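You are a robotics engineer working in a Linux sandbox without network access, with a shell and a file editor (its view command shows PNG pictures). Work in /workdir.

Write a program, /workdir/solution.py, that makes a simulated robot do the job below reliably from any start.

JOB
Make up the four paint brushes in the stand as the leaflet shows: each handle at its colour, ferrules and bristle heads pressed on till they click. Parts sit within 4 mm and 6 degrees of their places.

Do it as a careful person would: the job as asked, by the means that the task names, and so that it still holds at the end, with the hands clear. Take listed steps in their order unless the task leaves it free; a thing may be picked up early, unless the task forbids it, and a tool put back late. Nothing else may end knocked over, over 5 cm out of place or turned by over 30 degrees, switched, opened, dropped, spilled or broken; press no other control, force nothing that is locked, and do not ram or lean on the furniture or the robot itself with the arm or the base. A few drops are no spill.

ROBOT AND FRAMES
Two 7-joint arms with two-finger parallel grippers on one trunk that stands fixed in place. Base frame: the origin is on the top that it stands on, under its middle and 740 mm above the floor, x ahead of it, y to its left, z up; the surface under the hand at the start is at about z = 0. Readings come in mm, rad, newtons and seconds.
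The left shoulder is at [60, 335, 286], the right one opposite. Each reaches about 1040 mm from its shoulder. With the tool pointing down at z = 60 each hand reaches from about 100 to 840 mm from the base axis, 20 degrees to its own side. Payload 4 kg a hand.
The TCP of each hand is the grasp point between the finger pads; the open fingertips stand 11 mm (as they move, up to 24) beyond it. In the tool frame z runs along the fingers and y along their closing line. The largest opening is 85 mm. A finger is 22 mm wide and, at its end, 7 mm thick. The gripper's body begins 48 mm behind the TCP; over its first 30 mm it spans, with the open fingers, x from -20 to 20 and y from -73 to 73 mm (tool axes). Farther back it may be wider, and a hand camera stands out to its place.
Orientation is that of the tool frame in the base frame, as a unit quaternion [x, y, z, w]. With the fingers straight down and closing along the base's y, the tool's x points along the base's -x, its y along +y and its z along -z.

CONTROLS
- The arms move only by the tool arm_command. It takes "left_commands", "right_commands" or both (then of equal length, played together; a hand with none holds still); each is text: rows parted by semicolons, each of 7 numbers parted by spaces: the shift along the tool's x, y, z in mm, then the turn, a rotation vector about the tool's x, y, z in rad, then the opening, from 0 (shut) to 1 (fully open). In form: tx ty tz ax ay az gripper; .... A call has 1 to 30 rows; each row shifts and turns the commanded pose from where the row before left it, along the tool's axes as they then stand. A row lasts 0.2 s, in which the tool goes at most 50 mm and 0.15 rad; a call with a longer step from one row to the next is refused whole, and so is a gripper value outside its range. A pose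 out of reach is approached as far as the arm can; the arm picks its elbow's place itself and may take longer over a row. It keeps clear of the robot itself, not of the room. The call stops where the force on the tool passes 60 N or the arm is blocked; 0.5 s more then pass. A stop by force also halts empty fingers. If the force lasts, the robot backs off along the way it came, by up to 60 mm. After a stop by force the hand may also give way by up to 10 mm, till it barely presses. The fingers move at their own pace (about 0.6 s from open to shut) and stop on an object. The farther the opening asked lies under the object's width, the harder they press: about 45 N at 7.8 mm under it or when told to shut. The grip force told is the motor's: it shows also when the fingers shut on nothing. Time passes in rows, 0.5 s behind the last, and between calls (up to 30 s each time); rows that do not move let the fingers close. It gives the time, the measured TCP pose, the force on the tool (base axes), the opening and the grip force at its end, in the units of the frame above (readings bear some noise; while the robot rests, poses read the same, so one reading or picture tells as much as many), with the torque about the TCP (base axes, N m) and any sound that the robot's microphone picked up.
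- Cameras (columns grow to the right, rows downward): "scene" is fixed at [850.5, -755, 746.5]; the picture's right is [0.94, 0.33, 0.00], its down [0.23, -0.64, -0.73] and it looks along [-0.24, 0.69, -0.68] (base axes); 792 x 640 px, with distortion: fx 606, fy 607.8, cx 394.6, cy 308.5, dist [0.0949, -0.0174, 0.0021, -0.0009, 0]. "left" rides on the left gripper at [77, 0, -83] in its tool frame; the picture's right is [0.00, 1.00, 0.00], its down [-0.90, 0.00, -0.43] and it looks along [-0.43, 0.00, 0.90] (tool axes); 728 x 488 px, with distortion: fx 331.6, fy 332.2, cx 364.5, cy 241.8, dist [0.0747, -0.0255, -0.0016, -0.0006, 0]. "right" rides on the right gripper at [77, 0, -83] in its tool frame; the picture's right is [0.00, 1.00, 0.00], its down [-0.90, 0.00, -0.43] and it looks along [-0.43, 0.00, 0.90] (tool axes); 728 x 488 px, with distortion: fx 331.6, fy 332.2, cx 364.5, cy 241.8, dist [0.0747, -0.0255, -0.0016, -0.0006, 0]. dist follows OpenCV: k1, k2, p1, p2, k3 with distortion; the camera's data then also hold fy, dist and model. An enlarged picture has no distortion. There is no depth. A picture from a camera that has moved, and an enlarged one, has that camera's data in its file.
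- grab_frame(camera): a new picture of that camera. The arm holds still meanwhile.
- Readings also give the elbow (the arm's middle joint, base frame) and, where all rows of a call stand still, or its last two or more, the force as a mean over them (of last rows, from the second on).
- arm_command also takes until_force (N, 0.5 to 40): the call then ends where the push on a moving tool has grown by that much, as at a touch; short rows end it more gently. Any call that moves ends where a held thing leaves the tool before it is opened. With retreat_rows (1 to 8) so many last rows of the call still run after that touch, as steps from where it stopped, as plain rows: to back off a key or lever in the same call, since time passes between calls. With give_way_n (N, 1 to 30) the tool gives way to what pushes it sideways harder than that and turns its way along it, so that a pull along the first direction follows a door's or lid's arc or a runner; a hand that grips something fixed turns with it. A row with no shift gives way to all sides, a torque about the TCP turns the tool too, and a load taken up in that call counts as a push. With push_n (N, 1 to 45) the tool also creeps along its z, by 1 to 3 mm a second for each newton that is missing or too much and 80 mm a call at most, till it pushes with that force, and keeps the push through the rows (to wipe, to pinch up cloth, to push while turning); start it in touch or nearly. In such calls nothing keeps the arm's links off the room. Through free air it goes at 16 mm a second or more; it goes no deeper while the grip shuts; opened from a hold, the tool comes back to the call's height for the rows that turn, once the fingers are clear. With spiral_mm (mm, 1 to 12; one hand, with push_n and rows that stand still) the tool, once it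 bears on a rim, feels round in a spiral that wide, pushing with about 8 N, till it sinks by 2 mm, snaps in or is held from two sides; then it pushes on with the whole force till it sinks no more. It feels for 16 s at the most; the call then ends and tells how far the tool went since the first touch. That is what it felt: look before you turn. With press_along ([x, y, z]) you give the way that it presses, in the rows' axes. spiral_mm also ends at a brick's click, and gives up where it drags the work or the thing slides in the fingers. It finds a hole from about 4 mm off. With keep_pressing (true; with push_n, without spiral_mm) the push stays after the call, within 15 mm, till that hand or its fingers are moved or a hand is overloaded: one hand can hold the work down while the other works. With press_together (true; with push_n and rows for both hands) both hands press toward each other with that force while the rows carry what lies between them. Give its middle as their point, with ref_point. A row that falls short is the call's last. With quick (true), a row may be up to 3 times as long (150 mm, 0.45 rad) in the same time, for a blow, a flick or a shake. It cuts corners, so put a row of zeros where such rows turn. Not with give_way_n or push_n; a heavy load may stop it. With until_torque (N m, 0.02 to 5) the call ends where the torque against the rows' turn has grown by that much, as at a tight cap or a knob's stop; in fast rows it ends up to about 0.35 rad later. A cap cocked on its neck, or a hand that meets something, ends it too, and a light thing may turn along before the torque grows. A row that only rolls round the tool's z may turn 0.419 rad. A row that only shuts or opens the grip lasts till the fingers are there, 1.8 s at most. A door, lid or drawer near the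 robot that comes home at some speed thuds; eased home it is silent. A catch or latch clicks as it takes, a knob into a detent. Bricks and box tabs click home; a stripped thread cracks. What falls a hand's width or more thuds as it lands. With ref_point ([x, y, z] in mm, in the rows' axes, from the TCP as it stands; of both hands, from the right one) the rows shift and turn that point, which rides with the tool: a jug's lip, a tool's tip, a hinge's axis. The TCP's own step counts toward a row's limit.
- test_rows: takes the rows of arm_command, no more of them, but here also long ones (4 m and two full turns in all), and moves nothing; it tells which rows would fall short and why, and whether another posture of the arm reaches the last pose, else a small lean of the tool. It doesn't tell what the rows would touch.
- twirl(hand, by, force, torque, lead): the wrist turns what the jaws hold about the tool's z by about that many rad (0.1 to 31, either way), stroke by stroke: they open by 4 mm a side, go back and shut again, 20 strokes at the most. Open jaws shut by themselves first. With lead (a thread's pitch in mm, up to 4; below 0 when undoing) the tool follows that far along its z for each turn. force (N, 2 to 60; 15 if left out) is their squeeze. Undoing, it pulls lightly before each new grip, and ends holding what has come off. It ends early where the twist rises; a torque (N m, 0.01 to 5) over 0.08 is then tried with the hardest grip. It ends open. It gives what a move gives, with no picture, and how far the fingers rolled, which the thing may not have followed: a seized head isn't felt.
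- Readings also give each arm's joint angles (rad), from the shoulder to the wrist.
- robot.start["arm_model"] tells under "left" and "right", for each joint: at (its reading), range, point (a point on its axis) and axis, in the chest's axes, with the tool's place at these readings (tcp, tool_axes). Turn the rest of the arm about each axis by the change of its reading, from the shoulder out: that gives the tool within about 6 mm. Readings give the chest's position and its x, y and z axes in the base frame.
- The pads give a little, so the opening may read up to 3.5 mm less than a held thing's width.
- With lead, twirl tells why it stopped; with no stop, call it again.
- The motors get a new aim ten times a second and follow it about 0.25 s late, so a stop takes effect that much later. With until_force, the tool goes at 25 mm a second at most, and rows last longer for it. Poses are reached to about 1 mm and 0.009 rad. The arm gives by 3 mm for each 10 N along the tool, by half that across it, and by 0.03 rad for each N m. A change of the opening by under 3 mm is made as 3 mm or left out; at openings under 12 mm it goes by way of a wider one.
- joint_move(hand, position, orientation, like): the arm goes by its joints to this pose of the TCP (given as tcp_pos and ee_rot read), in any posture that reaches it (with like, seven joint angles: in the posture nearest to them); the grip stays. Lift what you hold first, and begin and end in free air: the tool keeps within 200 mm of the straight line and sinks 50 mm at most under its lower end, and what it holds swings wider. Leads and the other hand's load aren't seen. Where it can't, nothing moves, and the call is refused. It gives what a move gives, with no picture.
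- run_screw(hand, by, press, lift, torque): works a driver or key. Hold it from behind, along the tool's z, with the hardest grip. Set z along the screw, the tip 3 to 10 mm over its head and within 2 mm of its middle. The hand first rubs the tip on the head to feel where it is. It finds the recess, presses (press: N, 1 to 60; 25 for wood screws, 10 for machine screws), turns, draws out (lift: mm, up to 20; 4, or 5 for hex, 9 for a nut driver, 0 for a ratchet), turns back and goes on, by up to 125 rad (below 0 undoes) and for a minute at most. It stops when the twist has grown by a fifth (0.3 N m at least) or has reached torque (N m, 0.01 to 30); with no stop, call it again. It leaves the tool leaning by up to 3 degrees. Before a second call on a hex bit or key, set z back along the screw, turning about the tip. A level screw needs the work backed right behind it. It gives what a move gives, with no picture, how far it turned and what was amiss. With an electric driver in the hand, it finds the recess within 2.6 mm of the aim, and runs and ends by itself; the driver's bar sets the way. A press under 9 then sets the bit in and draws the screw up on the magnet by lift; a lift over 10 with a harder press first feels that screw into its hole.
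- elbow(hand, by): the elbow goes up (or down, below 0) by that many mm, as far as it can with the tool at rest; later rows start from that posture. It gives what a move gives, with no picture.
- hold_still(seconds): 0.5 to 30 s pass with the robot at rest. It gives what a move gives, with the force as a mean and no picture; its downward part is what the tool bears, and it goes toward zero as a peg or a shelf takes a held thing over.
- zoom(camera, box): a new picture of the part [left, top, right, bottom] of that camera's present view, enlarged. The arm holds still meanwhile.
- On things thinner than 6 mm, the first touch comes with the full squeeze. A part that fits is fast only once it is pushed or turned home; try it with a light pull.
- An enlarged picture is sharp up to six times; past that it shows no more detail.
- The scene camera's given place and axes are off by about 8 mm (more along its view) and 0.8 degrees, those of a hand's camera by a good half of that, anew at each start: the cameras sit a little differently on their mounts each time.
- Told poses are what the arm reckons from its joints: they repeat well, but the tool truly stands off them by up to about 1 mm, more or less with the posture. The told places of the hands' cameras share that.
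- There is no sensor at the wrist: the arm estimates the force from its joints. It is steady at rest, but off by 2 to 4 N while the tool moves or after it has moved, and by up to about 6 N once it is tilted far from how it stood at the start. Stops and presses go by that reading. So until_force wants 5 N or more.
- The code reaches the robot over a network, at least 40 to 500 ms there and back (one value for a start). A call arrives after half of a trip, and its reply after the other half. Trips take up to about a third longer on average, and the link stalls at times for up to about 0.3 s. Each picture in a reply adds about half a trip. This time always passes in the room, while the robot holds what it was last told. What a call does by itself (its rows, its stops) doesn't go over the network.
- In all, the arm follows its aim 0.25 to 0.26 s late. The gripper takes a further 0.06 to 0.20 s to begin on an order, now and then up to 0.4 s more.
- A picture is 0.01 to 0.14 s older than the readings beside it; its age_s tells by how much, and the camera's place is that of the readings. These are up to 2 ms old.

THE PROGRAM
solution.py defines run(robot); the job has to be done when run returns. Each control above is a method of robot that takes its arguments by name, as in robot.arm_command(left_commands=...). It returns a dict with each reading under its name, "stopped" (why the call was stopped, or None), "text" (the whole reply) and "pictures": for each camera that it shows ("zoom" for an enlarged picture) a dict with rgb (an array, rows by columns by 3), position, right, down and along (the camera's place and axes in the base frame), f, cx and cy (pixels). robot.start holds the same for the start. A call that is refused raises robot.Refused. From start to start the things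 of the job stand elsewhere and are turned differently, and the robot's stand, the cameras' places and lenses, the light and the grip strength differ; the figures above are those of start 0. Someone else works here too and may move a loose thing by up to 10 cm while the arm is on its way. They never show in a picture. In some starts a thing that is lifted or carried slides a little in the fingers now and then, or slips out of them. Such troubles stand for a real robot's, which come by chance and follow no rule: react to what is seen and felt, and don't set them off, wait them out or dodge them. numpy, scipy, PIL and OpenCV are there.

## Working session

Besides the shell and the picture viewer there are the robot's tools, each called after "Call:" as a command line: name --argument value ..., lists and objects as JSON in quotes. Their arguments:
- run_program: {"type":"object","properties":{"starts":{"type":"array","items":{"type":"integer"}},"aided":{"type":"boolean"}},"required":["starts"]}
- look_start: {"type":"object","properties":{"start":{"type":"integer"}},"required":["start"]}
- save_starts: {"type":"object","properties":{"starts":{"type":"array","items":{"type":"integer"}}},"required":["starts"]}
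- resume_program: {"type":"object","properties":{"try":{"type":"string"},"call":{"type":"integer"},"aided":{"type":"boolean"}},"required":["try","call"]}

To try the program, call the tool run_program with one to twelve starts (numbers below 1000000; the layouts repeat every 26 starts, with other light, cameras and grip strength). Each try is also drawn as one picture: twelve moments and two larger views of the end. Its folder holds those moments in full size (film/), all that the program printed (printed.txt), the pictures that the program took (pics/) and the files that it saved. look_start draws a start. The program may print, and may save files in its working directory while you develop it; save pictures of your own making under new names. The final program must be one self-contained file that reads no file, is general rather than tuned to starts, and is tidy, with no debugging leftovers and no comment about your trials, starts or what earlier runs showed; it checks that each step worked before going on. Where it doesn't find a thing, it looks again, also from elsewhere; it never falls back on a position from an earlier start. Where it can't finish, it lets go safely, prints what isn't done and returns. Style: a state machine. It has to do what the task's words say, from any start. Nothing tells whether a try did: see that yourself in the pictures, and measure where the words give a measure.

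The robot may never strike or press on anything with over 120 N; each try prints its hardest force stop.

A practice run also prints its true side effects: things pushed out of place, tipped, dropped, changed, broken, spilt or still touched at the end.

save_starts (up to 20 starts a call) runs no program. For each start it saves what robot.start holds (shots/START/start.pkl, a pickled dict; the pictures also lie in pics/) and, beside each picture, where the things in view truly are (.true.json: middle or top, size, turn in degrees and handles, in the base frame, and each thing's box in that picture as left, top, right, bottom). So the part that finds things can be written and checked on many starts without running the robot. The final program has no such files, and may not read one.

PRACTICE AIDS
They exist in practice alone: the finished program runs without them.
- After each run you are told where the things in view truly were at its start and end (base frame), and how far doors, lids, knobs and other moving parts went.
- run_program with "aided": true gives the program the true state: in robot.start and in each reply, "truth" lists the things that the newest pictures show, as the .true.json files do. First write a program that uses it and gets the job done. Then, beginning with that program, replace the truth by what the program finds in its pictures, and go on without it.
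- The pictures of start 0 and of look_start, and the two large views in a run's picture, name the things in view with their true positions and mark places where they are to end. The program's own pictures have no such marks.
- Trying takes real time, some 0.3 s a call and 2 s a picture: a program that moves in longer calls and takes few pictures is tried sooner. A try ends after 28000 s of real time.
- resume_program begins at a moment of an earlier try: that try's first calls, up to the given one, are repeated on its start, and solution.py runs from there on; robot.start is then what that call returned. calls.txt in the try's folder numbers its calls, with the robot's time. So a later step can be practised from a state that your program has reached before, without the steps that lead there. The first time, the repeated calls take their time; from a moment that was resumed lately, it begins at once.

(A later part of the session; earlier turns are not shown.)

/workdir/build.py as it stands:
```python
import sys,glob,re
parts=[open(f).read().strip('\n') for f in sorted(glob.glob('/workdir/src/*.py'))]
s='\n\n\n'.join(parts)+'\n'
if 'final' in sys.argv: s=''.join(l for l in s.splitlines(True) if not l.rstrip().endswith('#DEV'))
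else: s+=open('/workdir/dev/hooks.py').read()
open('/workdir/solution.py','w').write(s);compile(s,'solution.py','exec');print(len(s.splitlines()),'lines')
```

Call:
run_program --starts '[89,79,84,86]' --aided true

```text
start 89: the program ran to its end; ended at 642 s after 266 calls; force stops 0; side effects: br handle narrow is still touched; picture: runs/053_start89/film.png
truly, at the start (base frame, mm): blue brush handle middle [217.0, -181.0, 17.0], turned 45.0 degrees; orange brush handle middle [291.0, -107.0, 17.0], turned 45.0 degrees; yellow brush handle middle [652.0, 253.0, 17.0], turned 45.0 degrees; red brush handle middle [715.0, 317.0, 17.0], turned 45.0 degrees; double tin ferrule middle [281.0, -332.0, 18.0], turned 148.0 degrees; twin bristle head middle [631.0, -46.0, 15.0], turned 127.0 degrees; twin bristle head middle [623.0, 92.0, 15.0], turned 59.0 degrees; wide tin ferrule middle [423.0, -221.0, 18.0], turned 57.0 degrees; wide bristle head middle [713.0, 101.0, 44.0], turned 45.0 degrees; medium tin ferrule middle [533.0, -170.0, 18.0], turned -113.0 degrees; medium bristle head middle [774.0, 162.0, 44.0], turned 45.0 degrees; narrow tin ferrule middle [583.0, -85.0, 18.0], turned -85.0 degrees; narrow bristle head middle [822.0, 209.0, 44.0], turned 45.0 degrees; brush leaflet middle [366.0, 340.0, 133.0], turned 50.0 degrees; brush stand middle [472.0, 72.0, 40.0], turned 45.0 degrees; brush job board middle [508.0, 37.0, 9.0], turned 45.0 degrees
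truly, at the end (base frame, mm): blue brush handle middle [384.0, -16.0, 102.0], turned -135.0 degrees; orange brush handle middle [455.0, 55.0, 102.0], turned -135.0 degrees; yellow brush handle middle [515.0, 115.0, 102.0], turned -135.0 degrees; red brush handle middle [563.0, 162.0, 165.0], turned -135.0 degrees; double tin ferrule middle [281.0, -332.0, 18.0], turned 148.0 degrees; twin bristle head middle [631.0, -46.0, 15.0], turned 127.0 degrees; twin bristle head middle [623.0, 92.0, 15.0], turned 59.0 degrees; wide tin ferrule middle [423.0, -221.0, 18.0], turned 57.0 degrees; wide bristle head middle [714.0, 101.0, 44.0], turned 45.0 degrees; medium tin ferrule middle [533.0, -170.0, 18.0], turned -113.0 degrees; medium bristle head middle [774.0, 162.0, 44.0], turned 45.0 degrees; narrow tin ferrule middle [583.0, -85.0, 18.0], turned -85.0 degrees; narrow bristle head middle [822.0, 210.0, 44.0], turned 45.0 degrees; brush stand middle [472.0, 72.0, 40.0], turned 45.0 degrees; brush job board middle [508.0, 37.0, 9.0], turned 45.0 degrees; brush leaflet middle [366.0, 340.0, 133.0], turned 50.0 degrees

start 79: the program ran to its end; ended at 521 s after 261 calls; force stops 0; side effects: none; picture: runs/053_start79/film.png
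truly, at the start (base frame, mm): blue brush handle middle [532.0, -325.0, 17.0], turned 90.0 degrees; orange brush handle middle [532.0, -220.0, 17.0], turned 90.0 degrees; yellow brush handle middle [532.0, 290.0, 17.0], turned 90.0 degrees; red brush handle middle [532.0, 380.0, 17.0], turned 90.0 degrees; double tin ferrule middle [693.0, -365.0, 18.0], turned 10.0 degrees; twin bristle head middle [729.0, 93.0, 15.0], turned 164.0 degrees; twin bristle head middle [624.0, 208.0, 15.0], turned -120.0 degrees; wide tin ferrule middle [662.0, -195.0, 18.0], turned -119.0 degrees; wide bristle head middle [683.0, 226.0, 44.0], turned 90.0 degrees; medium tin ferrule middle [683.0, -120.0, 26.0], turned 90.0 degrees; medium bristle head middle [683.0, 312.0, 44.0], turned 90.0 degrees; narrow tin ferrule middle [762.0, 16.0, 13.0], turned -8.0 degrees; narrow bristle head middle [683.0, 379.0, 44.0], turned 90.0 degrees; brush leaflet middle [244.0, -22.0, 133.0], turned 74.0 degrees; brush stand middle [533.0, 35.0, 40.0], turned 90.0 degrees; brush job board middle [583.0, 35.0, 9.0], turned 90.0 degrees
truly, at the end (base frame, mm): blue brush handle middle [533.0, -90.0, 102.0], turned -90.0 degrees; orange brush handle middle [533.0, 10.0, 102.0], turned -90.0 degrees; yellow brush handle middle [533.0, 95.0, 102.0], turned -90.0 degrees; red brush handle middle [533.0, 163.0, 102.0], turned -90.0 degrees; double tin ferrule middle [693.0, -365.0, 18.0], turned 10.0 degrees; twin bristle head middle [729.0, 93.0, 15.0], turned 164.0 degrees; twin bristle head middle [624.0, 208.0, 15.0], turned -120.0 degrees; wide tin ferrule middle [662.0, -195.0, 18.0], turned -119.0 degrees; wide bristle head middle [683.0, 226.0, 44.0], turned 90.0 degrees; medium tin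 ferrule middle [683.0, -120.0, 26.0], turned 90.0 degrees; medium bristle head middle [683.0, 312.0, 44.0], turned 90.0 degrees; narrow tin ferrule middle [763.0, 16.0, 13.0], turned -8.0 degrees; narrow bristle head middle [683.0, 380.0, 44.0], turned 90.0 degrees; brush stand middle [533.0, 35.0, 40.0], turned 90.0 degrees; brush job board middle [583.0, 35.0, 9.0], turned 90.0 degrees; brush leaflet middle [244.0, -22.0, 133.0], turned 74.0 degrees

start 84: the program ran to its end; ended at 609 s after 266 calls; force stops 0; side effects: br handle double is still touched; picture: runs/053_start84/film.png
truly, at the start (base frame, mm): blue brush handle middle [712.0, -243.0, 17.0], turned 135.0 degrees; orange brush handle middle [637.0, -169.0, 17.0], turned 135.0 degrees; yellow brush handle middle [277.0, 192.0, 17.0], turned 135.0 degrees; red brush handle middle [213.0, 256.0, 17.0], turned 135.0 degrees; double tin ferrule middle [840.0, -76.0, 18.0], turned 52.0 degrees; twin bristle head middle [533.0, 150.0, 44.0], turned 135.0 degrees; twin bristle head middle [480.0, 270.0, 15.0], turned 24.0 degrees; wide tin ferrule middle [769.0, -45.0, 18.0], turned 22.0 degrees; wide bristle head middle [429.0, 254.0, 44.0], turned 135.0 degrees; medium tin ferrule middle [744.0, 38.0, 16.0], turned 137.0 degrees; medium bristle head middle [368.0, 315.0, 44.0], turned 135.0 degrees; narrow tin ferrule middle [668.0, 74.0, 18.0], turned 45.0 degrees; narrow bristle head middle [321.0, 362.0, 44.0], turned 135.0 degrees; brush stand middle [458.0, 13.0, 40.0], turned 135.0 degrees; brush leaflet middle [308.0, -234.0, 133.0], turned 139.0 degrees; brush job board middle [494.0, 48.0, 9.0], turned 135.0 degrees
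truly, at the end (base frame, mm): blue brush handle middle [547.0, -76.0, 167.0], turned -45.0 degrees; orange brush handle middle [476.0, -5.0, 102.0], turned -45.0 degrees; yellow brush handle middle [416.0, 55.0, 102.0], turned -45.0 degrees; red brush handle middle [213.0, 256.0, 17.0], turned 135.0 degrees; double tin ferrule middle [840.0, -76.0, 18.0], turned 52.0 degrees; twin bristle head middle [533.0, 150.0, 44.0], turned 135.0 degrees; twin bristle head middle [480.0, 270.0, 15.0], turned 24.0 degrees; wide tin ferrule middle [769.0, -45.0, 18.0], turned 22.0 degrees; wide bristle head middle [429.0, 254.0, 44.0], turned 135.0 degrees; medium tin ferrule middle [744.0, 39.0, 16.0], turned 136.0 degrees; medium bristle head middle [368.0, 315.0, 44.0], turned 135.0 degrees; narrow tin ferrule middle [668.0, 74.0, 18.0], turned 45.0 degrees; narrow bristle head middle [321.0, 362.0, 44.0], turned 135.0 degrees; brush stand middle [458.0, 13.0, 40.0], turned 135.0 degrees; brush job board middle [494.0, 48.0, 9.0], turned 135.0 degrees; brush leaflet middle [308.0, -234.0, 133.0], turned 139.0 degrees

start 86: the program ran to its end; ended at 645 s after 267 calls; force stops 0; side effects: none; picture: runs/053_start86/film.png
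truly, at the start (base frame, mm): blue brush handle middle [217.0, -181.0, 17.0], turned 45.0 degrees; orange brush handle middle [291.0, -107.0, 17.0], turned 45.0 degrees; yellow brush handle middle [652.0, 253.0, 17.0], turned 45.0 degrees; red brush handle middle [715.0, 317.0, 17.0], turned 45.0 degrees; double tin ferrule middle [319.0, -340.0, 18.0], turned 17.0 degrees; twin bristle head middle [677.0, -44.0, 13.0], turned -147.0 degrees; twin bristle head middle [717.0, 0.0, 13.0], turned 109.0 degrees; wide tin ferrule middle [381.0, -206.0, 18.0], turned 47.0 degrees; wide bristle head middle [713.0, 101.0, 44.0], turned 45.0 degrees; medium tin ferrule middle [477.0, -193.0, 18.0], turned 62.0 degrees; medium bristle head middle [774.0, 162.0, 44.0], turned 45.0 degrees; narrow tin ferrule middle [570.0, -122.0, 18.0], turned -37.0 degrees; narrow bristle head middle [822.0, 209.0, 44.0], turned 45.0 degrees; brush leaflet middle [280.0, 224.0, 133.0], turned 45.0 degrees; brush stand middle [472.0, 72.0, 40.0], turned 45.0 degrees; brush job board middle [508.0, 37.0, 9.0], turned 45.0 degrees
truly, at the end (base frame, mm): blue brush handle middle [384.0, -16.0, 102.0], turned -135.0 degrees; orange brush handle middle [455.0, 55.0, 102.0], turned -135.0 degrees; yellow brush handle middle [515.0, 114.0, 102.0], turned -135.0 degrees; red brush handle middle [715.0, 317.0, 17.0], turned 45.0 degrees; double tin ferrule middle [319.0, -340.0, 18.0], turned 17.0 degrees; twin bristle head middle [677.0, -44.0, 13.0], turned -147.0 degrees; twin bristle head middle [717.0, 0.0, 13.0], turned 109.0 degrees; wide tin ferrule middle [381.0, -206.0, 18.0], turned 47.0 degrees; wide bristle head middle [714.0, 101.0, 44.0], turned 45.0 degrees; medium tin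 ferrule middle [477.0, -193.0, 18.0], turned 62.0 degrees; medium bristle head middle [774.0, 162.0, 44.0], turned 45.0 degrees; narrow tin ferrule middle [570.0, -122.0, 18.0], turned -37.0 degrees; narrow bristle head middle [822.0, 209.0, 44.0], turned 45.0 degrees; brush stand middle [472.0, 72.0, 40.0], turned 45.0 degrees; brush job board middle [508.0, 37.0, 9.0], turned 45.0 degrees
```

```bash
cd /workdir && for s in 89 79 84 86; do echo == $s $(grep -c "test flip" runs/053_start$s/log.txt) $(grep -c "test flip [a-z]" runs/053_start$s/log.txt); grep "STILL\|noway\|False" runs/053_start$s/log.txt | grep '!!!' | cut -c1-220; done; python build.py final && grep -n "dev_\|DEV\|truth" solution.py; awk 'length>120' solution.py; python -m pyflakes solution.py 2>&1 | head; cp solution.py final_v54.py; rm -rf src_v54; cp -r src src_v54; md5sum solution.py
```

```text
== 89 6 5
== 79 6 2
== 84 8 5
== 86 9 4
2407 lines
python3.13: No module named pyflakes
112ea478bbaa5d8c19f8e6c27102fae6  solution.py
```

Call:
run_program --starts '[90,91,92,93,94,95,96,97,98,99,100,101]'

```text
start 90: the program ran to its end; ended at 1097 s after 603 calls; force stops 0; side effects: none; picture: runs/054_start90/film.png
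truly, at the start (base frame, mm): blue brush handle middle [482.0, -375.0, 17.0], turned 90.0 degrees; orange brush handle middle [482.0, -270.0, 17.0], turned 90.0 degrees; yellow brush handle middle [481.0, 240.0, 17.0], turned 90.0 degrees; red brush handle middle [481.0, 330.0, 17.0], turned 90.0 degrees; double tin ferrule middle [674.0, -351.0, 18.0], turned 151.0 degrees; twin bristle head middle [693.0, 38.0, 15.0], turned 114.0 degrees; twin bristle head middle [584.0, 151.0, 15.0], turned 173.0 degrees; wide tin ferrule middle [614.0, -260.0, 18.0], turned 90.0 degrees; wide bristle head middle [633.0, 176.0, 44.0], turned 90.0 degrees; medium tin ferrule middle [617.0, -148.0, 18.0], turned 10.0 degrees; medium bristle head middle [633.0, 262.0, 44.0], turned 90.0 degrees; narrow tin ferrule middle [663.0, -47.0, 18.0], turned -72.0 degrees; narrow bristle head middle [633.0, 330.0, 44.0], turned 90.0 degrees; brush stand middle [483.0, -15.0, 40.0], turned 90.0 degrees; brush job board middle [533.0, -15.0, 9.0], turned 90.0 degrees; brush leaflet middle [192.0, -23.0, 133.0], turned 84.0 degrees
truly, at the end (base frame, mm): blue brush handle middle [483.0, -140.0, 102.0], turned -90.0 degrees; orange brush handle middle [483.0, -40.0, 102.0], turned -90.0 degrees; yellow brush handle middle [483.0, 45.0, 102.0], turned -90.0 degrees; red brush handle middle [483.0, 113.0, 102.0], turned -90.0 degrees; double tin ferrule middle [483.0, -140.0, 185.0], turned 90.0 degrees; twin bristle head middle [483.0, -159.0, 218.0], turned 90.0 degrees; twin bristle head middle [483.0, -120.0, 218.0], turned 90.0 degrees; wide tin ferrule middle [483.0, -40.0, 185.0], turned 90.0 degrees; wide bristle head middle [483.0, -40.0, 218.0], turned 90.0 degrees; medium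 tin ferrule middle [483.0, 45.0, 185.0], turned 90.0 degrees; medium bristle head middle [633.0, 262.0, 44.0], turned 90.0 degrees; narrow tin ferrule middle [483.0, 113.0, 185.0], turned 90.0 degrees; narrow bristle head middle [483.0, 113.0, 218.0], turned 90.0 degrees
Not home: medium head

start 91: the program ran to its end; ended at 1069 s after 541 calls; force stops 0; side effects: none; picture: runs/054_start91/film.png
truly, at the start (base frame, mm): blue brush handle middle [482.0, -375.0, 17.0], turned 90.0 degrees; orange brush handle middle [482.0, -270.0, 17.0], turned 90.0 degrees; yellow brush handle middle [481.0, 240.0, 17.0], turned 90.0 degrees; red brush handle middle [481.0, 330.0, 17.0], turned 90.0 degrees; double tin ferrule middle [634.0, -430.0, 18.0], turned -61.0 degrees; twin bristle head middle [633.0, 30.0, 44.0], turned 90.0 degrees; twin bristle head middle [691.0, 46.0, 15.0], turned 61.0 degrees; wide tin ferrule middle [617.0, -244.0, 18.0], turned -40.0 degrees; wide bristle head middle [633.0, 176.0, 44.0], turned 90.0 degrees; medium tin ferrule middle [677.0, -156.0, 18.0], turned -171.0 degrees; medium bristle head middle [633.0, 262.0, 44.0], turned 90.0 degrees; narrow tin ferrule middle [604.0, -85.0, 18.0], turned 3.0 degrees; narrow bristle head middle [633.0, 330.0, 44.0], turned 90.0 degrees; brush stand middle [483.0, -15.0, 40.0], turned 90.0 degrees; brush job board middle [533.0, -15.0, 9.0], turned 90.0 degrees; brush leaflet middle [194.0, -30.0, 133.0], turned 91.0 degrees
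truly, at the end (base frame, mm): blue brush handle middle [483.0, -139.0, 102.0], turned -89.0 degrees; orange brush handle middle [483.0, -40.0, 102.0], turned -90.0 degrees; yellow brush handle middle [483.0, 45.0, 102.0], turned -90.0 degrees; red brush handle middle [483.0, 113.0, 102.0], turned -90.0 degrees; double tin ferrule middle [483.0, -139.0, 185.0], turned 91.0 degrees; twin bristle head middle [483.0, -120.0, 218.0], turned 90.0 degrees; twin bristle head middle [483.0, -159.0, 218.0], turned 90.0 degrees; wide tin ferrule middle [483.0, -40.0, 185.0], turned 90.0 degrees; wide bristle head middle [483.0, -40.0, 218.0], turned -90.0 degrees; medium tin ferrule middle [483.0, 45.0, 185.0], turned 90.0 degrees; medium bristle head middle [483.0, 45.0, 218.0], turned 90.0 degrees; narrow tin ferrule middle [483.0, 113.0, 185.0], turned 90.0 degrees; narrow bristle head middle [483.0, 113.0, 218.0], turned 90.0 degrees
All four brushes are made up.

start 92: the program ran to its end; ended at 1177 s after 668 calls; force stops 0; side effects: none; picture: runs/054_start92/film.png
truly, at the start (base frame, mm): blue brush handle middle [217.0, -181.0, 17.0], turned 45.0 degrees; orange brush handle middle [291.0, -107.0, 17.0], turned 45.0 degrees; yellow brush handle middle [652.0, 253.0, 17.0], turned 45.0 degrees; red brush handle middle [715.0, 317.0, 17.0], turned 45.0 degrees; double tin ferrule middle [317.0, -343.0, 18.0], turned -43.0 degrees; twin bristle head middle [585.0, 8.0, 44.0], turned 53.0 degrees; twin bristle head middle [658.0, -11.0, 15.0], turned -41.0 degrees; wide tin ferrule middle [407.0, -221.0, 18.0], turned 12.0 degrees; wide bristle head middle [713.0, 101.0, 44.0], turned 45.0 degrees; medium tin ferrule middle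 [449.0, -103.0, 18.0], turned -142.0 degrees; medium bristle head middle [774.0, 162.0, 44.0], turned 45.0 degrees; narrow tin ferrule middle [561.0, -50.0, 18.0], turned 84.0 degrees; narrow bristle head middle [822.0, 209.0, 44.0], turned 45.0 degrees; brush leaflet middle [340.0, 287.0, 133.0], turned 42.0 degrees; brush stand middle [472.0, 72.0, 40.0], turned 45.0 degrees; brush job board middle [508.0, 37.0, 9.0], turned 45.0 degrees
truly, at the end (base frame, mm): blue brush handle middle [384.0, -16.0, 102.0], turned -135.0 degrees; orange brush handle middle [454.0, 54.0, 102.0], turned -135.0 degrees; yellow brush handle middle [515.0, 115.0, 102.0], turned -135.0 degrees; red brush handle middle [563.0, 162.0, 102.0], turned -135.0 degrees; double tin ferrule middle [384.0, -16.0, 185.0], turned 45.0 degrees; twin bristle head middle [398.0, -3.0, 218.0], turned -135.0 degrees; twin bristle head middle [370.0, -30.0, 218.0], turned 45.0 degrees; wide tin ferrule middle [454.0, 54.0, 185.0], turned 45.0 degrees; wide bristle head middle [454.0, 54.0, 218.0], turned 45.0 degrees; medium tin ferrule middle [515.0, 115.0, 185.0], turned 45.0 degrees; medium bristle head middle [514.0, 114.0, 218.0], turned 45.0 degrees; narrow tin ferrule middle [563.0, 162.0, 185.0], turned 45.0 degrees; narrow bristle head middle [563.0, 162.0, 218.0], turned 45.0 degrees; brush leaflet middle [340.0, 287.0, 133.0], turned 42.0 degrees; brush stand middle [472.0, 72.0, 40.0], turned 45.0 degrees
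PICK: the orange handle slipped out of the left hand
ALIGN: the second twin head slipped out of the right hand
SET_DOWN: the first twin head slipped out of the right hand
All four brushes are made up.

start 93: the program ran to its end; ended at 1039 s after 576 calls; force stops 0; side effects: none; picture: runs/054_start93/film.png
truly, at the start (base frame, mm): blue brush handle middle [217.0, -181.0, 17.0], turned 45.0 degrees; orange brush handle middle [291.0, -107.0, 17.0], turned 45.0 degrees; yellow brush handle middle [652.0, 253.0, 17.0], turned 45.0 degrees; red brush handle middle [715.0, 317.0, 17.0], turned 45.0 degrees; double tin ferrule middle [347.0, -313.0, 18.0], turned 9.0 degrees; twin bristle head middle [610.0, -3.0, 44.0], turned 45.0 degrees; twin bristle head middle [667.0, -23.0, 15.0], turned 112.0 degrees; wide tin ferrule middle [421.0, -182.0, 18.0], turned 22.0 degrees; wide bristle head middle [713.0, 101.0, 44.0], turned 45.0 degrees; medium tin ferrule middle [499.0, -147.0, 18.0], turned -100.0 degrees; medium bristle head middle [774.0, 162.0, 44.0], turned 45.0 degrees; narrow tin ferrule middle [510.0, -67.0, 18.0], turned -36.0 degrees; narrow bristle head middle [822.0, 209.0, 44.0], turned 45.0 degrees; brush leaflet middle [367.0, 337.0, 133.0], turned 41.0 degrees; brush stand middle [472.0, 72.0, 40.0], turned 45.0 degrees; brush job board middle [508.0, 37.0, 9.0], turned 45.0 degrees
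truly, at the end (base frame, mm): blue brush handle middle [384.0, -16.0, 102.0], turned -135.0 degrees; orange brush handle middle [454.0, 54.0, 102.0], turned -135.0 degrees; yellow brush handle middle [515.0, 114.0, 102.0], turned -135.0 degrees; red brush handle middle [563.0, 163.0, 102.0], turned -135.0 degrees; double tin ferrule middle [384.0, -16.0, 185.0], turned -135.0 degrees; twin bristle head middle [398.0, -2.0, 218.0], turned 45.0 degrees; twin bristle head middle [370.0, -29.0, 218.0], turned 45.0 degrees; wide tin ferrule middle [454.0, 54.0, 185.0], turned -135.0 degrees; wide bristle head middle [454.0, 54.0, 218.0], turned 45.0 degrees; medium tin ferrule middle [515.0, 114.0, 185.0], turned -135.0 degrees; medium bristle head middle [515.0, 114.0, 218.0], turned 45.0 degrees; narrow tin ferrule middle [563.0, 163.0, 185.0], turned 45.0 degrees; narrow bristle head middle [563.0, 163.0, 218.0], turned 45.0 degrees; brush leaflet middle [367.0, 337.0, 133.0], turned 41.0 degrees; brush stand middle [473.0, 72.0, 40.0], turned 45.0 degrees
PICK: the right hand shut to 0 mm on the medium ferrule, not 54
All four brushes are made up.

start 94: the program ran to its end; ended at 1055 s after 578 calls; force stops 0; side effects: none; picture: runs/054_start94/film.png
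truly, at the start (base frame, mm): blue brush handle middle [712.0, -243.0, 17.0], turned 135.0 degrees; orange brush handle middle [637.0, -169.0, 17.0], turned 135.0 degrees; yellow brush handle middle [277.0, 192.0, 17.0], turned 135.0 degrees; red brush handle middle [213.0, 256.0, 17.0], turned 135.0 degrees; double tin ferrule middle [819.0, -192.0, 18.0], turned 141.0 degrees; twin bristle head middle [533.0, 150.0, 44.0], turned 135.0 degrees; twin bristle head middle [570.0, 210.0, 14.0], turned -149.0 degrees; wide tin ferrule middle [741.0, -58.0, 26.0], turned 135.0 degrees; wide bristle head middle [429.0, 254.0, 44.0], turned 135.0 degrees; medium tin ferrule middle [697.0, 33.0, 18.0], turned 15.0 degrees; medium bristle head middle [368.0, 315.0, 44.0], turned 135.0 degrees; narrow tin ferrule middle [666.0, 97.0, 18.0], turned 180.0 degrees; narrow bristle head middle [321.0, 362.0, 44.0], turned 135.0 degrees; brush leaflet middle [280.0, -153.0, 133.0], turned 136.0 degrees; brush job board middle [494.0, 48.0, 9.0], turned 135.0 degrees; brush stand middle [458.0, 13.0, 40.0], turned 135.0 degrees
truly, at the end (base frame, mm): blue brush handle middle [547.0, -76.0, 102.0], turned -45.0 degrees; orange brush handle middle [476.0, -5.0, 102.0], turned -45.0 degrees; yellow brush handle middle [416.0, 55.0, 102.0], turned -45.0 degrees; red brush handle middle [367.0, 103.0, 102.0], turned -45.0 degrees; double tin ferrule middle [547.0, -76.0, 185.0], turned 135.0 degrees; twin bristle head middle [560.0, -90.0, 218.0], turned 135.0 degrees; twin bristle head middle [533.0, -62.0, 218.0], turned 135.0 degrees; wide tin ferrule middle [476.0, -5.0, 185.0], turned 135.0 degrees; wide bristle head middle [476.0, -5.0, 218.0], turned 135.0 degrees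; medium tin ferrule middle [416.0, 55.0, 185.0], turned 135.0 degrees; medium bristle head middle [416.0, 55.0, 218.0], turned 135.0 degrees; narrow tin ferrule middle [367.0, 103.0, 185.0], turned 135.0 degrees; narrow bristle head middle [367.0, 103.0, 218.0], turned 135.0 degrees; brush leaflet middle [280.0, -153.0, 133.0], turned 136.0 degrees
PICK: the right hand shut to 0 mm on the red handle, not 27
ALIGN: the red handle slipped out of the right hand
All four brushes are made up.

start 95: the program ran to its end; ended at 1128 s after 590 calls; force stops 0; side effects: none; picture: runs/054_start95/film.png
truly, at the start (base frame, mm): blue brush handle middle [482.0, -375.0, 17.0], turned 90.0 degrees; orange brush handle middle [482.0, -270.0, 17.0], turned 90.0 degrees; yellow brush handle middle [482.0, 240.0, 17.0], turned 90.0 degrees; red brush handle middle [482.0, 330.0, 17.0], turned 90.0 degrees; double tin ferrule middle [693.0, -439.0, 18.0], turned 158.0 degrees; twin bristle head middle [687.0, 12.0, 15.0], turned 27.0 degrees; twin bristle head middle [706.0, 97.0, 13.0], turned 77.0 degrees; wide tin ferrule middle [633.0, -265.0, 26.0], turned 90.0 degrees; wide bristle head middle [633.0, 176.0, 44.0], turned 90.0 degrees; medium tin ferrule middle [694.0, -215.0, 18.0], turned 141.0 degrees; medium bristle head middle [633.0, 262.0, 44.0], turned 90.0 degrees; narrow tin ferrule middle [562.0, -154.0, 18.0], turned 87.0 degrees; narrow bristle head middle [633.0, 329.0, 44.0], turned 90.0 degrees; brush stand middle [483.0, -15.0, 40.0], turned 90.0 degrees; brush leaflet middle [226.0, 23.0, 133.0], turned 89.0 degrees; brush job board middle [533.0, -15.0, 9.0], turned 90.0 degrees
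truly, at the end (base frame, mm): blue brush handle middle [483.0, -140.0, 102.0], turned -90.0 degrees; orange brush handle middle [483.0, -40.0, 102.0], turned -90.0 degrees; yellow brush handle middle [483.0, 45.0, 102.0], turned -90.0 degrees; red brush handle middle [483.0, 112.0, 102.0], turned -90.0 degrees; double tin ferrule middle [483.0, -140.0, 185.0], turned 90.0 degrees; twin bristle head middle [483.0, -159.0, 218.0], turned 90.0 degrees; twin bristle head middle [483.0, -121.0, 218.0], turned 90.0 degrees; wide tin ferrule middle [483.0, -40.0, 185.0], turned 90.0 degrees; wide bristle head middle [483.0, -40.0, 218.0], turned 90.0 degrees; medium tin ferrule middle [483.0, 45.0, 185.0], turned 90.0 degrees; medium bristle head middle [483.0, 45.0, 218.0], turned 90.0 degrees; narrow tin ferrule middle [483.0, 113.0, 185.0], turned 90.0 degrees; narrow bristle head middle [483.0, 113.0, 218.0], turned 90.0 degrees; brush leaflet middle [226.0, 23.0, 133.0], turned 89.0 degrees
HAND_OVER: the narrow ferrule slipped out of the right hand
ALIGN: the narrow head slipped out of the left hand
All four brushes are made up.

start 96: the program ran to its end; ended at 1095 s after 651 calls; force stops 0; side effects: none; picture: runs/054_start96/film.png
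truly, at the start (base frame, mm): blue brush handle middle [482.0, -375.0, 17.0], turned 90.0 degrees; orange brush handle middle [482.0, -270.0, 17.0], turned 90.0 degrees; yellow brush handle middle [482.0, 240.0, 17.0], turned 90.0 degrees; red brush handle middle [482.0, 330.0, 17.0], turned 90.0 degrees; double tin ferrule middle [604.0, -370.0, 18.0], turned -70.0 degrees; twin bristle head middle [681.0, 76.0, 15.0], turned 30.0 degrees; twin bristle head middle [685.0, 137.0, 15.0], turned -93.0 degrees; wide tin ferrule middle [615.0, -243.0, 18.0], turned -33.0 degrees; wide bristle head middle [633.0, 176.0, 44.0], turned 90.0 degrees; medium tin ferrule middle [588.0, -189.0, 18.0], turned -163.0 degrees; medium bristle head middle [633.0, 262.0, 44.0], turned 90.0 degrees; narrow tin ferrule middle [640.0, -128.0, 18.0], turned 78.0 degrees; narrow bristle head middle [633.0, 330.0, 44.0], turned 90.0 degrees; brush stand middle [483.0, -15.0, 40.0], turned 90.0 degrees; brush leaflet middle [191.0, -23.0, 133.0], turned 90.0 degrees; brush job board middle [533.0, -15.0, 9.0], turned 90.0 degrees
truly, at the end (base frame, mm): blue brush handle middle [483.0, -140.0, 102.0], turned -90.0 degrees; orange brush handle middle [483.0, -40.0, 102.0], turned -91.0 degrees; yellow brush handle middle [483.0, 45.0, 102.0], turned -90.0 degrees; red brush handle middle [483.0, 113.0, 102.0], turned 90.0 degrees; double tin ferrule middle [483.0, -140.0, 185.0], turned -90.0 degrees; twin bristle head middle [483.0, -159.0, 218.0], turned 90.0 degrees; twin bristle head middle [483.0, -120.0, 218.0], turned 90.0 degrees; wide tin ferrule middle [483.0, -40.0, 185.0], turned 89.0 degrees; wide bristle head middle [483.0, -40.0, 218.0], turned -90.0 degrees; medium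 tin ferrule middle [483.0, 45.0, 185.0], turned 90.0 degrees; medium bristle head middle [483.0, 45.0, 218.0], turned 90.0 degrees; narrow tin ferrule middle [483.0, 113.0, 185.0], turned 91.0 degrees; narrow bristle head middle [483.0, 113.0, 218.0], turned -90.0 degrees
ALIGN: the red handle slipped out of the right hand
HAND_OVER: the double ferrule slipped out of the right hand
HAND_OVER: the narrow ferrule slipped out of the right hand
ALIGN: the narrow head slipped out of the left hand
ALIGN: the narrow head slipped out of the left hand
All four brushes are made up.

start 97: the program ran to its end; ended at 986 s after 610 calls; force stops 0; side effects: none; picture: runs/054_start97/film.png
truly, at the start (base frame, mm): blue brush handle middle [712.0, -243.0, 17.0], turned 135.0 degrees; orange brush handle middle [637.0, -169.0, 17.0], turned 135.0 degrees; yellow brush handle middle [277.0, 192.0, 17.0], turned 135.0 degrees; red brush handle middle [213.0, 256.0, 17.0], turned 135.0 degrees; double tin ferrule middle [855.0, -186.0, 18.0], turned -22.0 degrees; twin bristle head middle [526.0, 189.0, 44.0], turned -45.0 degrees; twin bristle head middle [515.0, 240.0, 15.0], turned 50.0 degrees; wide tin ferrule middle [757.0, -64.0, 18.0], turned 79.0 degrees; wide bristle head middle [429.0, 254.0, 44.0], turned 135.0 degrees; medium tin ferrule middle [664.0, -28.0, 18.0], turned 56.0 degrees; medium bristle head middle [368.0, 315.0, 44.0], turned 135.0 degrees; narrow tin ferrule middle [655.0, 40.0, 18.0], turned -91.0 degrees; narrow bristle head middle [321.0, 362.0, 44.0], turned 135.0 degrees; brush stand middle [458.0, 13.0, 40.0], turned 135.0 degrees; brush job board middle [494.0, 48.0, 9.0], turned 135.0 degrees; brush leaflet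 middle [274.0, -167.0, 133.0], turned 133.0 degrees
truly, at the end (base frame, mm): blue brush handle middle [546.0, -75.0, 102.0], turned -45.0 degrees; orange brush handle middle [475.0, -5.0, 102.0], turned -45.0 degrees; yellow brush handle middle [416.0, 55.0, 102.0], turned -45.0 degrees; red brush handle middle [368.0, 104.0, 102.0], turned -45.0 degrees; double tin ferrule middle [546.0, -75.0, 185.0], turned 135.0 degrees; twin bristle head middle [533.0, -62.0, 218.0], turned 136.0 degrees; twin bristle head middle [560.0, -89.0, 218.0], turned 135.0 degrees; wide tin ferrule middle [475.0, -5.0, 185.0], turned 135.0 degrees; wide bristle head middle [475.0, -5.0, 218.0], turned -45.0 degrees; medium tin ferrule middle [416.0, 55.0, 185.0], turned 135.0 degrees; medium bristle head middle [416.0, 55.0, 218.0], turned 135.0 degrees; narrow tin ferrule middle [368.0, 104.0, 185.0], turned 136.0 degrees; narrow bristle head middle [368.0, 104.0, 218.0], turned 136.0 degrees; brush leaflet middle [274.0, -167.0, 133.0], turned 133.0 degrees
HAND_OVER: the double ferrule slipped out of the right hand
HAND_OVER: the double ferrule slipped out of the right hand
All four brushes are made up.

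start 98: the program ran to its end; ended at 1227 s after 639 calls; force stops 0; side effects: none; picture: runs/054_start98/film.png
truly, at the start (base frame, mm): blue brush handle middle [217.0, -181.0, 17.0], turned 45.0 degrees; orange brush handle middle [291.0, -107.0, 17.0], turned 45.0 degrees; yellow brush handle middle [652.0, 253.0, 17.0], turned 45.0 degrees; red brush handle middle [715.0, 317.0, 17.0], turned 45.0 degrees; double tin ferrule middle [293.0, -335.0, 18.0], turned 161.0 degrees; twin bristle head middle [646.0, -31.0, 15.0], turned 127.0 degrees; twin bristle head middle [730.0, 48.0, 15.0], turned 111.0 degrees; wide tin ferrule middle [425.0, -227.0, 18.0], turned -74.0 degrees; wide bristle head middle [713.0, 101.0, 44.0], turned 45.0 degrees; medium tin ferrule middle [469.0, -144.0, 26.0], turned 45.0 degrees; medium bristle head middle [774.0, 162.0, 44.0], turned 45.0 degrees; narrow tin ferrule middle [559.0, -67.0, 18.0], turned 86.0 degrees; narrow bristle head middle [822.0, 209.0, 44.0], turned 45.0 degrees; brush leaflet middle [235.0, 170.0, 133.0], turned 46.0 degrees; brush stand middle [472.0, 72.0, 40.0], turned 45.0 degrees; brush job board middle [508.0, 37.0, 9.0], turned 45.0 degrees
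truly, at the end (base frame, mm): blue brush handle middle [377.0, -45.0, 102.0], turned -148.0 degrees; orange brush handle middle [462.0, 7.0, 102.0], turned -149.0 degrees; yellow brush handle middle [535.0, 52.0, 102.0], turned -149.0 degrees; red brush handle middle [592.0, 87.0, 102.0], turned 31.0 degrees; double tin ferrule middle [377.0, -45.0, 185.0], turned -148.0 degrees; twin bristle head middle [361.0, -55.0, 218.0], turned -148.0 degrees; twin bristle head middle [394.0, -35.0, 218.0], turned 32.0 degrees; wide tin ferrule middle [462.0, 7.0, 185.0], turned 31.0 degrees; wide bristle head middle [462.0, 7.0, 218.0], turned 31.0 degrees; medium tin ferrule middle [535.0, 52.0, 185.0], turned 31.0 degrees; medium bristle head middle [535.0, 52.0, 218.0], turned -149.0 degrees; narrow tin ferrule middle [592.0, 87.0, 185.0], turned 31.0 degrees; narrow bristle head middle [592.0, 87.0, 218.0], turned 31.0 degrees; brush leaflet middle [235.0, 170.0, 133.0], turned 46.0 degrees; brush stand middle [484.0, 20.0, 40.0], turned 31.0 degrees
PICK: the red handle slipped out of the left hand
HAND_OVER: the red handle slipped out of the left hand
INSERT: the double ferrule came down on the rim
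All four brushes are made up.

start 99: the program ran to its end; ended at 940 s after 565 calls; force stops 0; side effects: none; picture: runs/054_start99/film.png
truly, at the start (base frame, mm): blue brush handle middle [482.0, -375.0, 17.0], turned 90.0 degrees; orange brush handle middle [482.0, -270.0, 17.0], turned 90.0 degrees; yellow brush handle middle [481.0, 240.0, 17.0], turned 90.0 degrees; red brush handle middle [481.0, 330.0, 17.0], turned 90.0 degrees; double tin ferrule middle [620.0, -436.0, 18.0], turned -95.0 degrees; twin bristle head middle [703.0, 67.0, 13.0], turned 3.0 degrees; twin bristle head middle [690.0, 140.0, 15.0], turned 174.0 degrees; wide tin ferrule middle [647.0, -252.0, 18.0], turned 140.0 degrees; wide bristle head middle [633.0, 176.0, 44.0], turned 90.0 degrees; medium tin ferrule middle [611.0, -150.0, 18.0], turned 85.0 degrees; medium bristle head middle [633.0, 262.0, 44.0], turned 90.0 degrees; narrow tin ferrule middle [649.0, -53.0, 18.0], turned -126.0 degrees; narrow bristle head middle [633.0, 330.0, 44.0], turned 90.0 degrees; brush stand middle [483.0, -15.0, 40.0], turned 90.0 degrees; brush leaflet middle [213.0, -3.0, 133.0], turned 87.0 degrees; brush job board middle [533.0, -15.0, 9.0], turned 90.0 degrees
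truly, at the end (base frame, mm): blue brush handle middle [483.0, -140.0, 102.0], turned -90.0 degrees; orange brush handle middle [483.0, -40.0, 102.0], turned -90.0 degrees; yellow brush handle middle [483.0, 46.0, 102.0], turned -90.0 degrees; red brush handle middle [483.0, 114.0, 102.0], turned -90.0 degrees; double tin ferrule middle [483.0, -140.0, 185.0], turned 90.0 degrees; twin bristle head middle [483.0, -160.0, 217.0], turned -90.0 degrees; twin bristle head middle [483.0, -121.0, 218.0], turned 90.0 degrees; wide tin ferrule middle [483.0, -40.0, 185.0], turned 90.0 degrees; wide bristle head middle [483.0, -40.0, 218.0], turned 90.0 degrees; medium tin ferrule middle [483.0, 46.0, 185.0], turned 90.0 degrees; medium bristle head middle [483.0, 46.0, 218.0], turned 90.0 degrees; narrow tin ferrule middle [483.0, 114.0, 185.0], turned 90.0 degrees; narrow bristle head middle [483.0, 114.0, 218.0], turned 90.0 degrees; brush leaflet middle [213.0, -3.0, 133.0], turned 87.0 degrees
HAND_OVER: the first twin head slipped out of the left hand
All four brushes are made up.

start 100: the program ran to its end; ended at 942 s after 564 calls; force stops 0; side effects: none; picture: runs/054_start100/film.png
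truly, at the start (base frame, mm): blue brush handle middle [482.0, -375.0, 17.0], turned 90.0 degrees; orange brush handle middle [482.0, -270.0, 17.0], turned 90.0 degrees; yellow brush handle middle [481.0, 240.0, 17.0], turned 90.0 degrees; red brush handle middle [481.0, 330.0, 17.0], turned 90.0 degrees; double tin ferrule middle [622.0, -394.0, 18.0], turned -17.0 degrees; twin bristle head middle [693.0, 72.0, 15.0], turned 125.0 degrees; twin bristle head middle [710.0, 143.0, 13.0], turned -109.0 degrees; wide tin ferrule middle [616.0, -264.0, 18.0], turned 12.0 degrees; wide bristle head middle [633.0, 176.0, 44.0], turned 90.0 degrees; medium tin ferrule middle [667.0, -208.0, 18.0], turned -2.0 degrees; medium bristle head middle [633.0, 262.0, 44.0], turned 90.0 degrees; narrow tin ferrule middle [595.0, -135.0, 18.0], turned 168.0 degrees; narrow bristle head middle [633.0, 330.0, 44.0], turned 90.0 degrees; brush stand middle [483.0, -15.0, 40.0], turned 90.0 degrees; brush job board middle [533.0, -15.0, 9.0], turned 90.0 degrees; brush leaflet middle [225.0, 31.0, 133.0], turned 87.0 degrees
truly, at the end (base frame, mm): blue brush handle middle [483.0, -140.0, 102.0], turned -91.0 degrees; orange brush handle middle [483.0, -40.0, 102.0], turned -90.0 degrees; yellow brush handle middle [483.0, 45.0, 102.0], turned -90.0 degrees; red brush handle middle [483.0, 113.0, 102.0], turned -90.0 degrees; double tin ferrule middle [483.0, -140.0, 185.0], turned 89.0 degrees; twin bristle head middle [483.0, -159.0, 218.0], turned 89.0 degrees; twin bristle head middle [483.0, -120.0, 217.0], turned 90.0 degrees; wide tin ferrule middle [483.0, -40.0, 185.0], turned 90.0 degrees; wide bristle head middle [483.0, -40.0, 218.0], turned 90.0 degrees; medium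 tin ferrule middle [483.0, 45.0, 185.0], turned 90.0 degrees; medium bristle head middle [483.0, 45.0, 218.0], turned 90.0 degrees; narrow tin ferrule middle [483.0, 113.0, 185.0], turned 90.0 degrees; narrow bristle head middle [483.0, 113.0, 218.0], turned 90.0 degrees; brush leaflet middle [225.0, 31.0, 133.0], turned 87.0 degrees
All four brushes are made up.

start 101: the program ran to its end; ended at 1125 s after 603 calls; force stops 0; side effects: none; picture: runs/054_start101/film.png
truly, at the start (base frame, mm): blue brush handle middle [482.0, -375.0, 17.0], turned 90.0 degrees; orange brush handle middle [482.0, -270.0, 17.0], turned 90.0 degrees; yellow brush handle middle [481.0, 240.0, 17.0], turned 90.0 degrees; red brush handle middle [481.0, 330.0, 17.0], turned 90.0 degrees; double tin ferrule middle [682.0, -366.0, 18.0], turned -142.0 degrees; twin bristle head middle [693.0, 35.0, 15.0], turned -81.0 degrees; twin bristle head middle [676.0, 94.0, 15.0], turned -6.0 degrees; wide tin ferrule middle [619.0, -272.0, 18.0], turned 155.0 degrees; wide bristle head middle [633.0, 176.0, 44.0], turned 90.0 degrees; medium tin ferrule middle [672.0, -189.0, 18.0], turned -134.0 degrees; medium bristle head middle [633.0, 262.0, 44.0], turned 90.0 degrees; narrow tin ferrule middle [623.0, -39.0, 18.0], turned 176.0 degrees; narrow bristle head middle [633.0, 330.0, 44.0], turned 90.0 degrees; brush stand middle [483.0, -15.0, 40.0], turned 90.0 degrees; brush leaflet middle [218.0, -9.0, 133.0], turned 89.0 degrees; brush job board middle [533.0, -15.0, 9.0], turned 90.0 degrees
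truly, at the end (base frame, mm): blue brush handle middle [483.0, -140.0, 102.0], turned -90.0 degrees; orange brush handle middle [483.0, -40.0, 102.0], turned -90.0 degrees; yellow brush handle middle [483.0, 45.0, 102.0], turned -90.0 degrees; red brush handle middle [483.0, 113.0, 102.0], turned -90.0 degrees; double tin ferrule middle [483.0, -140.0, 185.0], turned 90.0 degrees; twin bristle head middle [483.0, -121.0, 217.0], turned -90.0 degrees; twin bristle head middle [483.0, -159.0, 218.0], turned -90.0 degrees; wide tin ferrule middle [483.0, -40.0, 185.0], turned 90.0 degrees; wide bristle head middle [483.0, -39.0, 218.0], turned 90.0 degrees; medium tin ferrule middle [483.0, 45.0, 185.0], turned 90.0 degrees; medium bristle head middle [483.0, 45.0, 218.0], turned 90.0 degrees; narrow tin ferrule middle [483.0, 113.0, 185.0], turned 90.0 degrees; narrow bristle head middle [483.0, 113.0, 218.0], turned 90.0 degrees; brush leaflet middle [218.0, -9.0, 133.0], turned 89.0 degrees
ALIGN: the second twin head slipped out of the right hand
All four brushes are made up.
```

View /workdir/runs/054_start98/film.png

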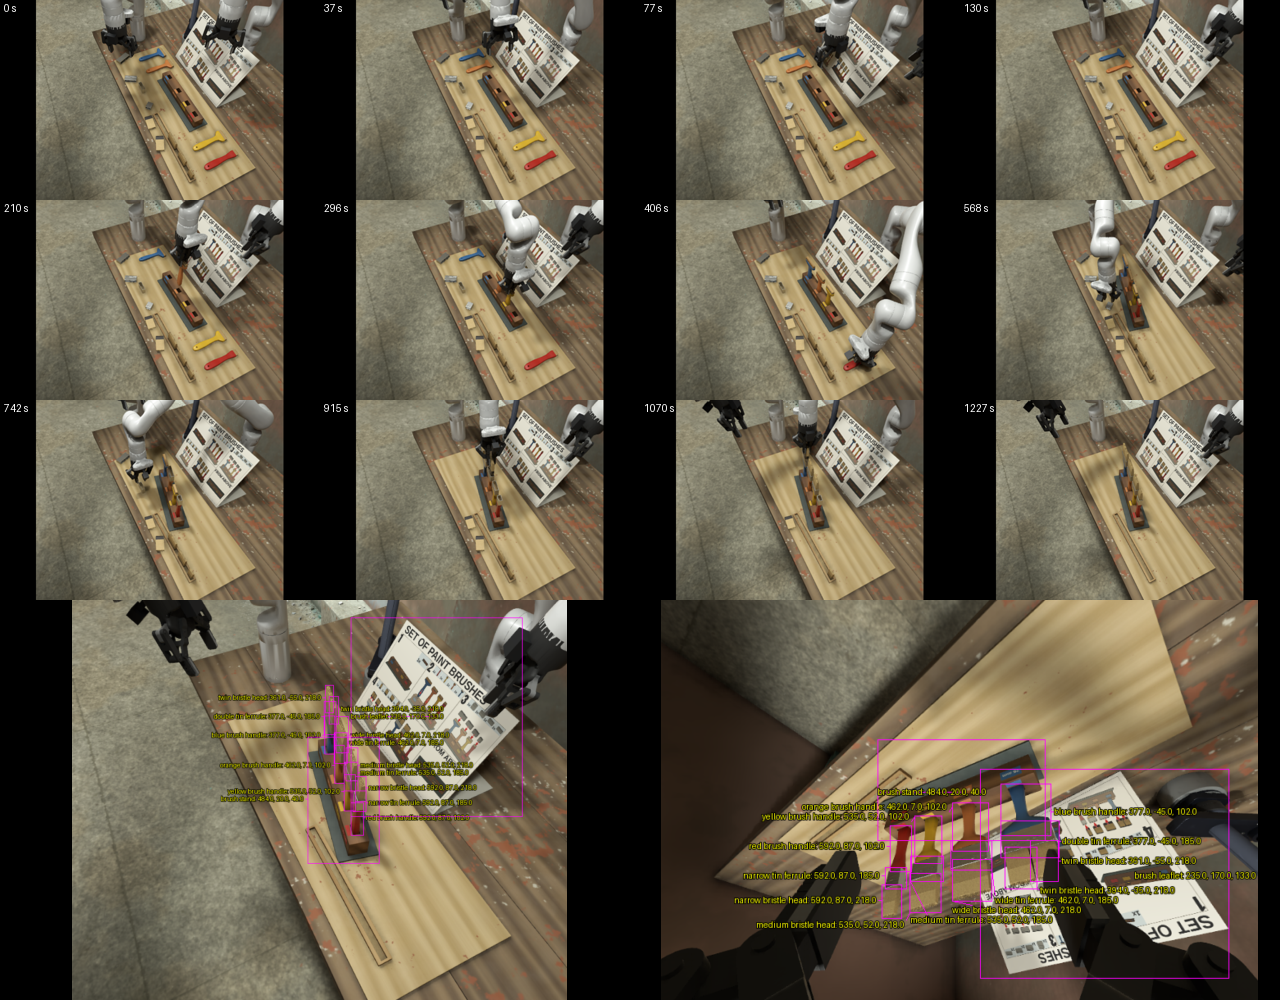

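```bash
cd /workdir; ls runs/054_start98 runs/054_start98/film; ls runs/054_start98/pics | grep -v json | tr '\n' ' '; cat mont.py; grep -n "hold_still" runs/054_start98/calls.txt
```

```text
runs/054_start98:
calls.txt
film
film.png
pics
printed.txt
solution.py

runs/054_start98/film:
00_0s.png
01_37s.png
02_77s.png
03_130s.png
04_210s.png
05_296s.png
06_406s.png
07_568s.png
08_742s.png
09_915s.png
10_1070s.png
11_1227s.png
000_left.png 000_right.png 000_scene.png 001_zoom.png 012_zoom.png 016_zoom.png 019_zoom.png 023_zoom.png 025_zoom.png 033_zoom.png 042_zoom.png 045_zoom.png 047_zoom.png 051_zoom.png 058_zoom.png 062_zoom.png 069_zoom.png 070_zoom.png 071_zoom.png 072_zoom.png 076_zoom.png 081_zoom.png 084_zoom.png 085_zoom.png 086_zoom.png 091_zoom.png 092_zoom.png 104_zoom.png 105_zoom.png 116_zoom.png 117_zoom.png 127_zoom.png 128_zoom.png 135_zoom.png 136_zoom.png 148_zoom.png 149_zoom.png 160_zoom.png 161_zoom.png 170_zoom.png 171_zoom.png 176_zoom.png 177_zoom.png 187_zoom.png 188_zoom.png 201_zoom.png 202_zoom.png 206_zoom.png 207_zoom.png 208_zoom.png 218_zoom.png 219_zoom.png 226_zoom.png 227_zoom.png 237_zoom.png 238_zoom.png 241_zoom.png 242_zoom.png 243_zoom.png 248_zoom.png 253_zoom.png 255_zoom.png 256_zoom.png 257_zoom.png 262_zoom.png 263_zoom.png 275_zoom.png 276_zoom.png 279_zoom.png 280_zoom.png 287_zoom.png 288_zoom.png 293_zoom.png 294_zoom.png 306_zoom.png 307_zoom.png 308_zoom.png 312_zoom.png 313_zoom.png 314_zoom.png 323_zoom.png 324_zoom.png 328_zoom.png 329_zoom.png 340_zoom.png 341_zoom.png 355_zoom.png 356_zoom.png 367_zoom.png 368_zoom.png 374_zoom.png 375_zoom.png 385_zoom.png 386_zoom.png 399_zoom.png 400_zoom.png 412_zoom.png 413_zoom.png 420_zoom.png 421_zoom.png 428_zoom.png 429_zoom.png 441_zoom.png 442_zoom.png 448_zoom.png 449_zoom.png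 461_zoom.png 462_zoom.png 476_zoom.png 477_zoom.png 481_zoom.png 482_zoom.png 483_zoom.png 491_zoom.png 492_zoom.png 493_zoom.png 506_zoom.png 507_zoom.png 510_zoom.png 511_zoom.png 518_zoom.png 519_zoom.png 533_zoom.png 534_zoom.png 540_zoom.png 541_zoom.png 551_zoom.png 552_zoom.png 564_zoom.png 565_zoom.png 569_zoom.png 570_zoom.png 586_zoom.png 587_zoom.png 599_zoom.png 600_zoom.png 613_zoom.png 614_zoom.png 618_zoom.png 619_zoom.png 626_zoom.png 627_zoom.png 639_zoom.png 640_zoom.png 644_zoom.png 645_zoom.png 656_zoom.png 657_zoom.png 668_zoom.png 669_zoom.png 681_zoom.png 682_zoom.png 684_zoom.png 685_zoom.png 686_zoom.png 687_zoom.png 688_zoom.png 689_zoom.png 690_zoom.png 691_zoom.png 692_zoom.png 693_zoom.png 694_zoom.png 695_zoom.png 696_zoom.png 697_zoom.png import sys,cv2,numpy as np
def mont(files,out,cols,w=None):
    ims=[cv2.imread(f) if isinstance(f,str) else f for f in files]
    if w: ims=[cv2.resize(i,(w,int(i.shape[0]*w/i.shape[1])),interpolation=cv2.INTER_AREA) for i in ims]
    H=max(i.shape[0] for i in ims);W=max(i.shape[1] for i in ims)
    rows=(len(ims)+cols-1)//cols
    M=np.zeros((rows*H,cols*W,3),np.uint8)
    for k,i in enumerate(ims):
        r,c=divmod(k,cols);M[r*H:r*H+i.shape[0],c*W:c*W+i.shape[1]]=i
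    cv2.imwrite(out,M)
if __name__=='__main__':
    mont(sys.argv[4:],sys.argv[1],int(sys.argv[2]),int(sys.argv[3]))
196:196 405.1 s hold_still
197:197 406.4 s hold_still
231:231 477.7 s hold_still
232:232 479.0 s hold_still
433:433 858.2 s hold_still
```

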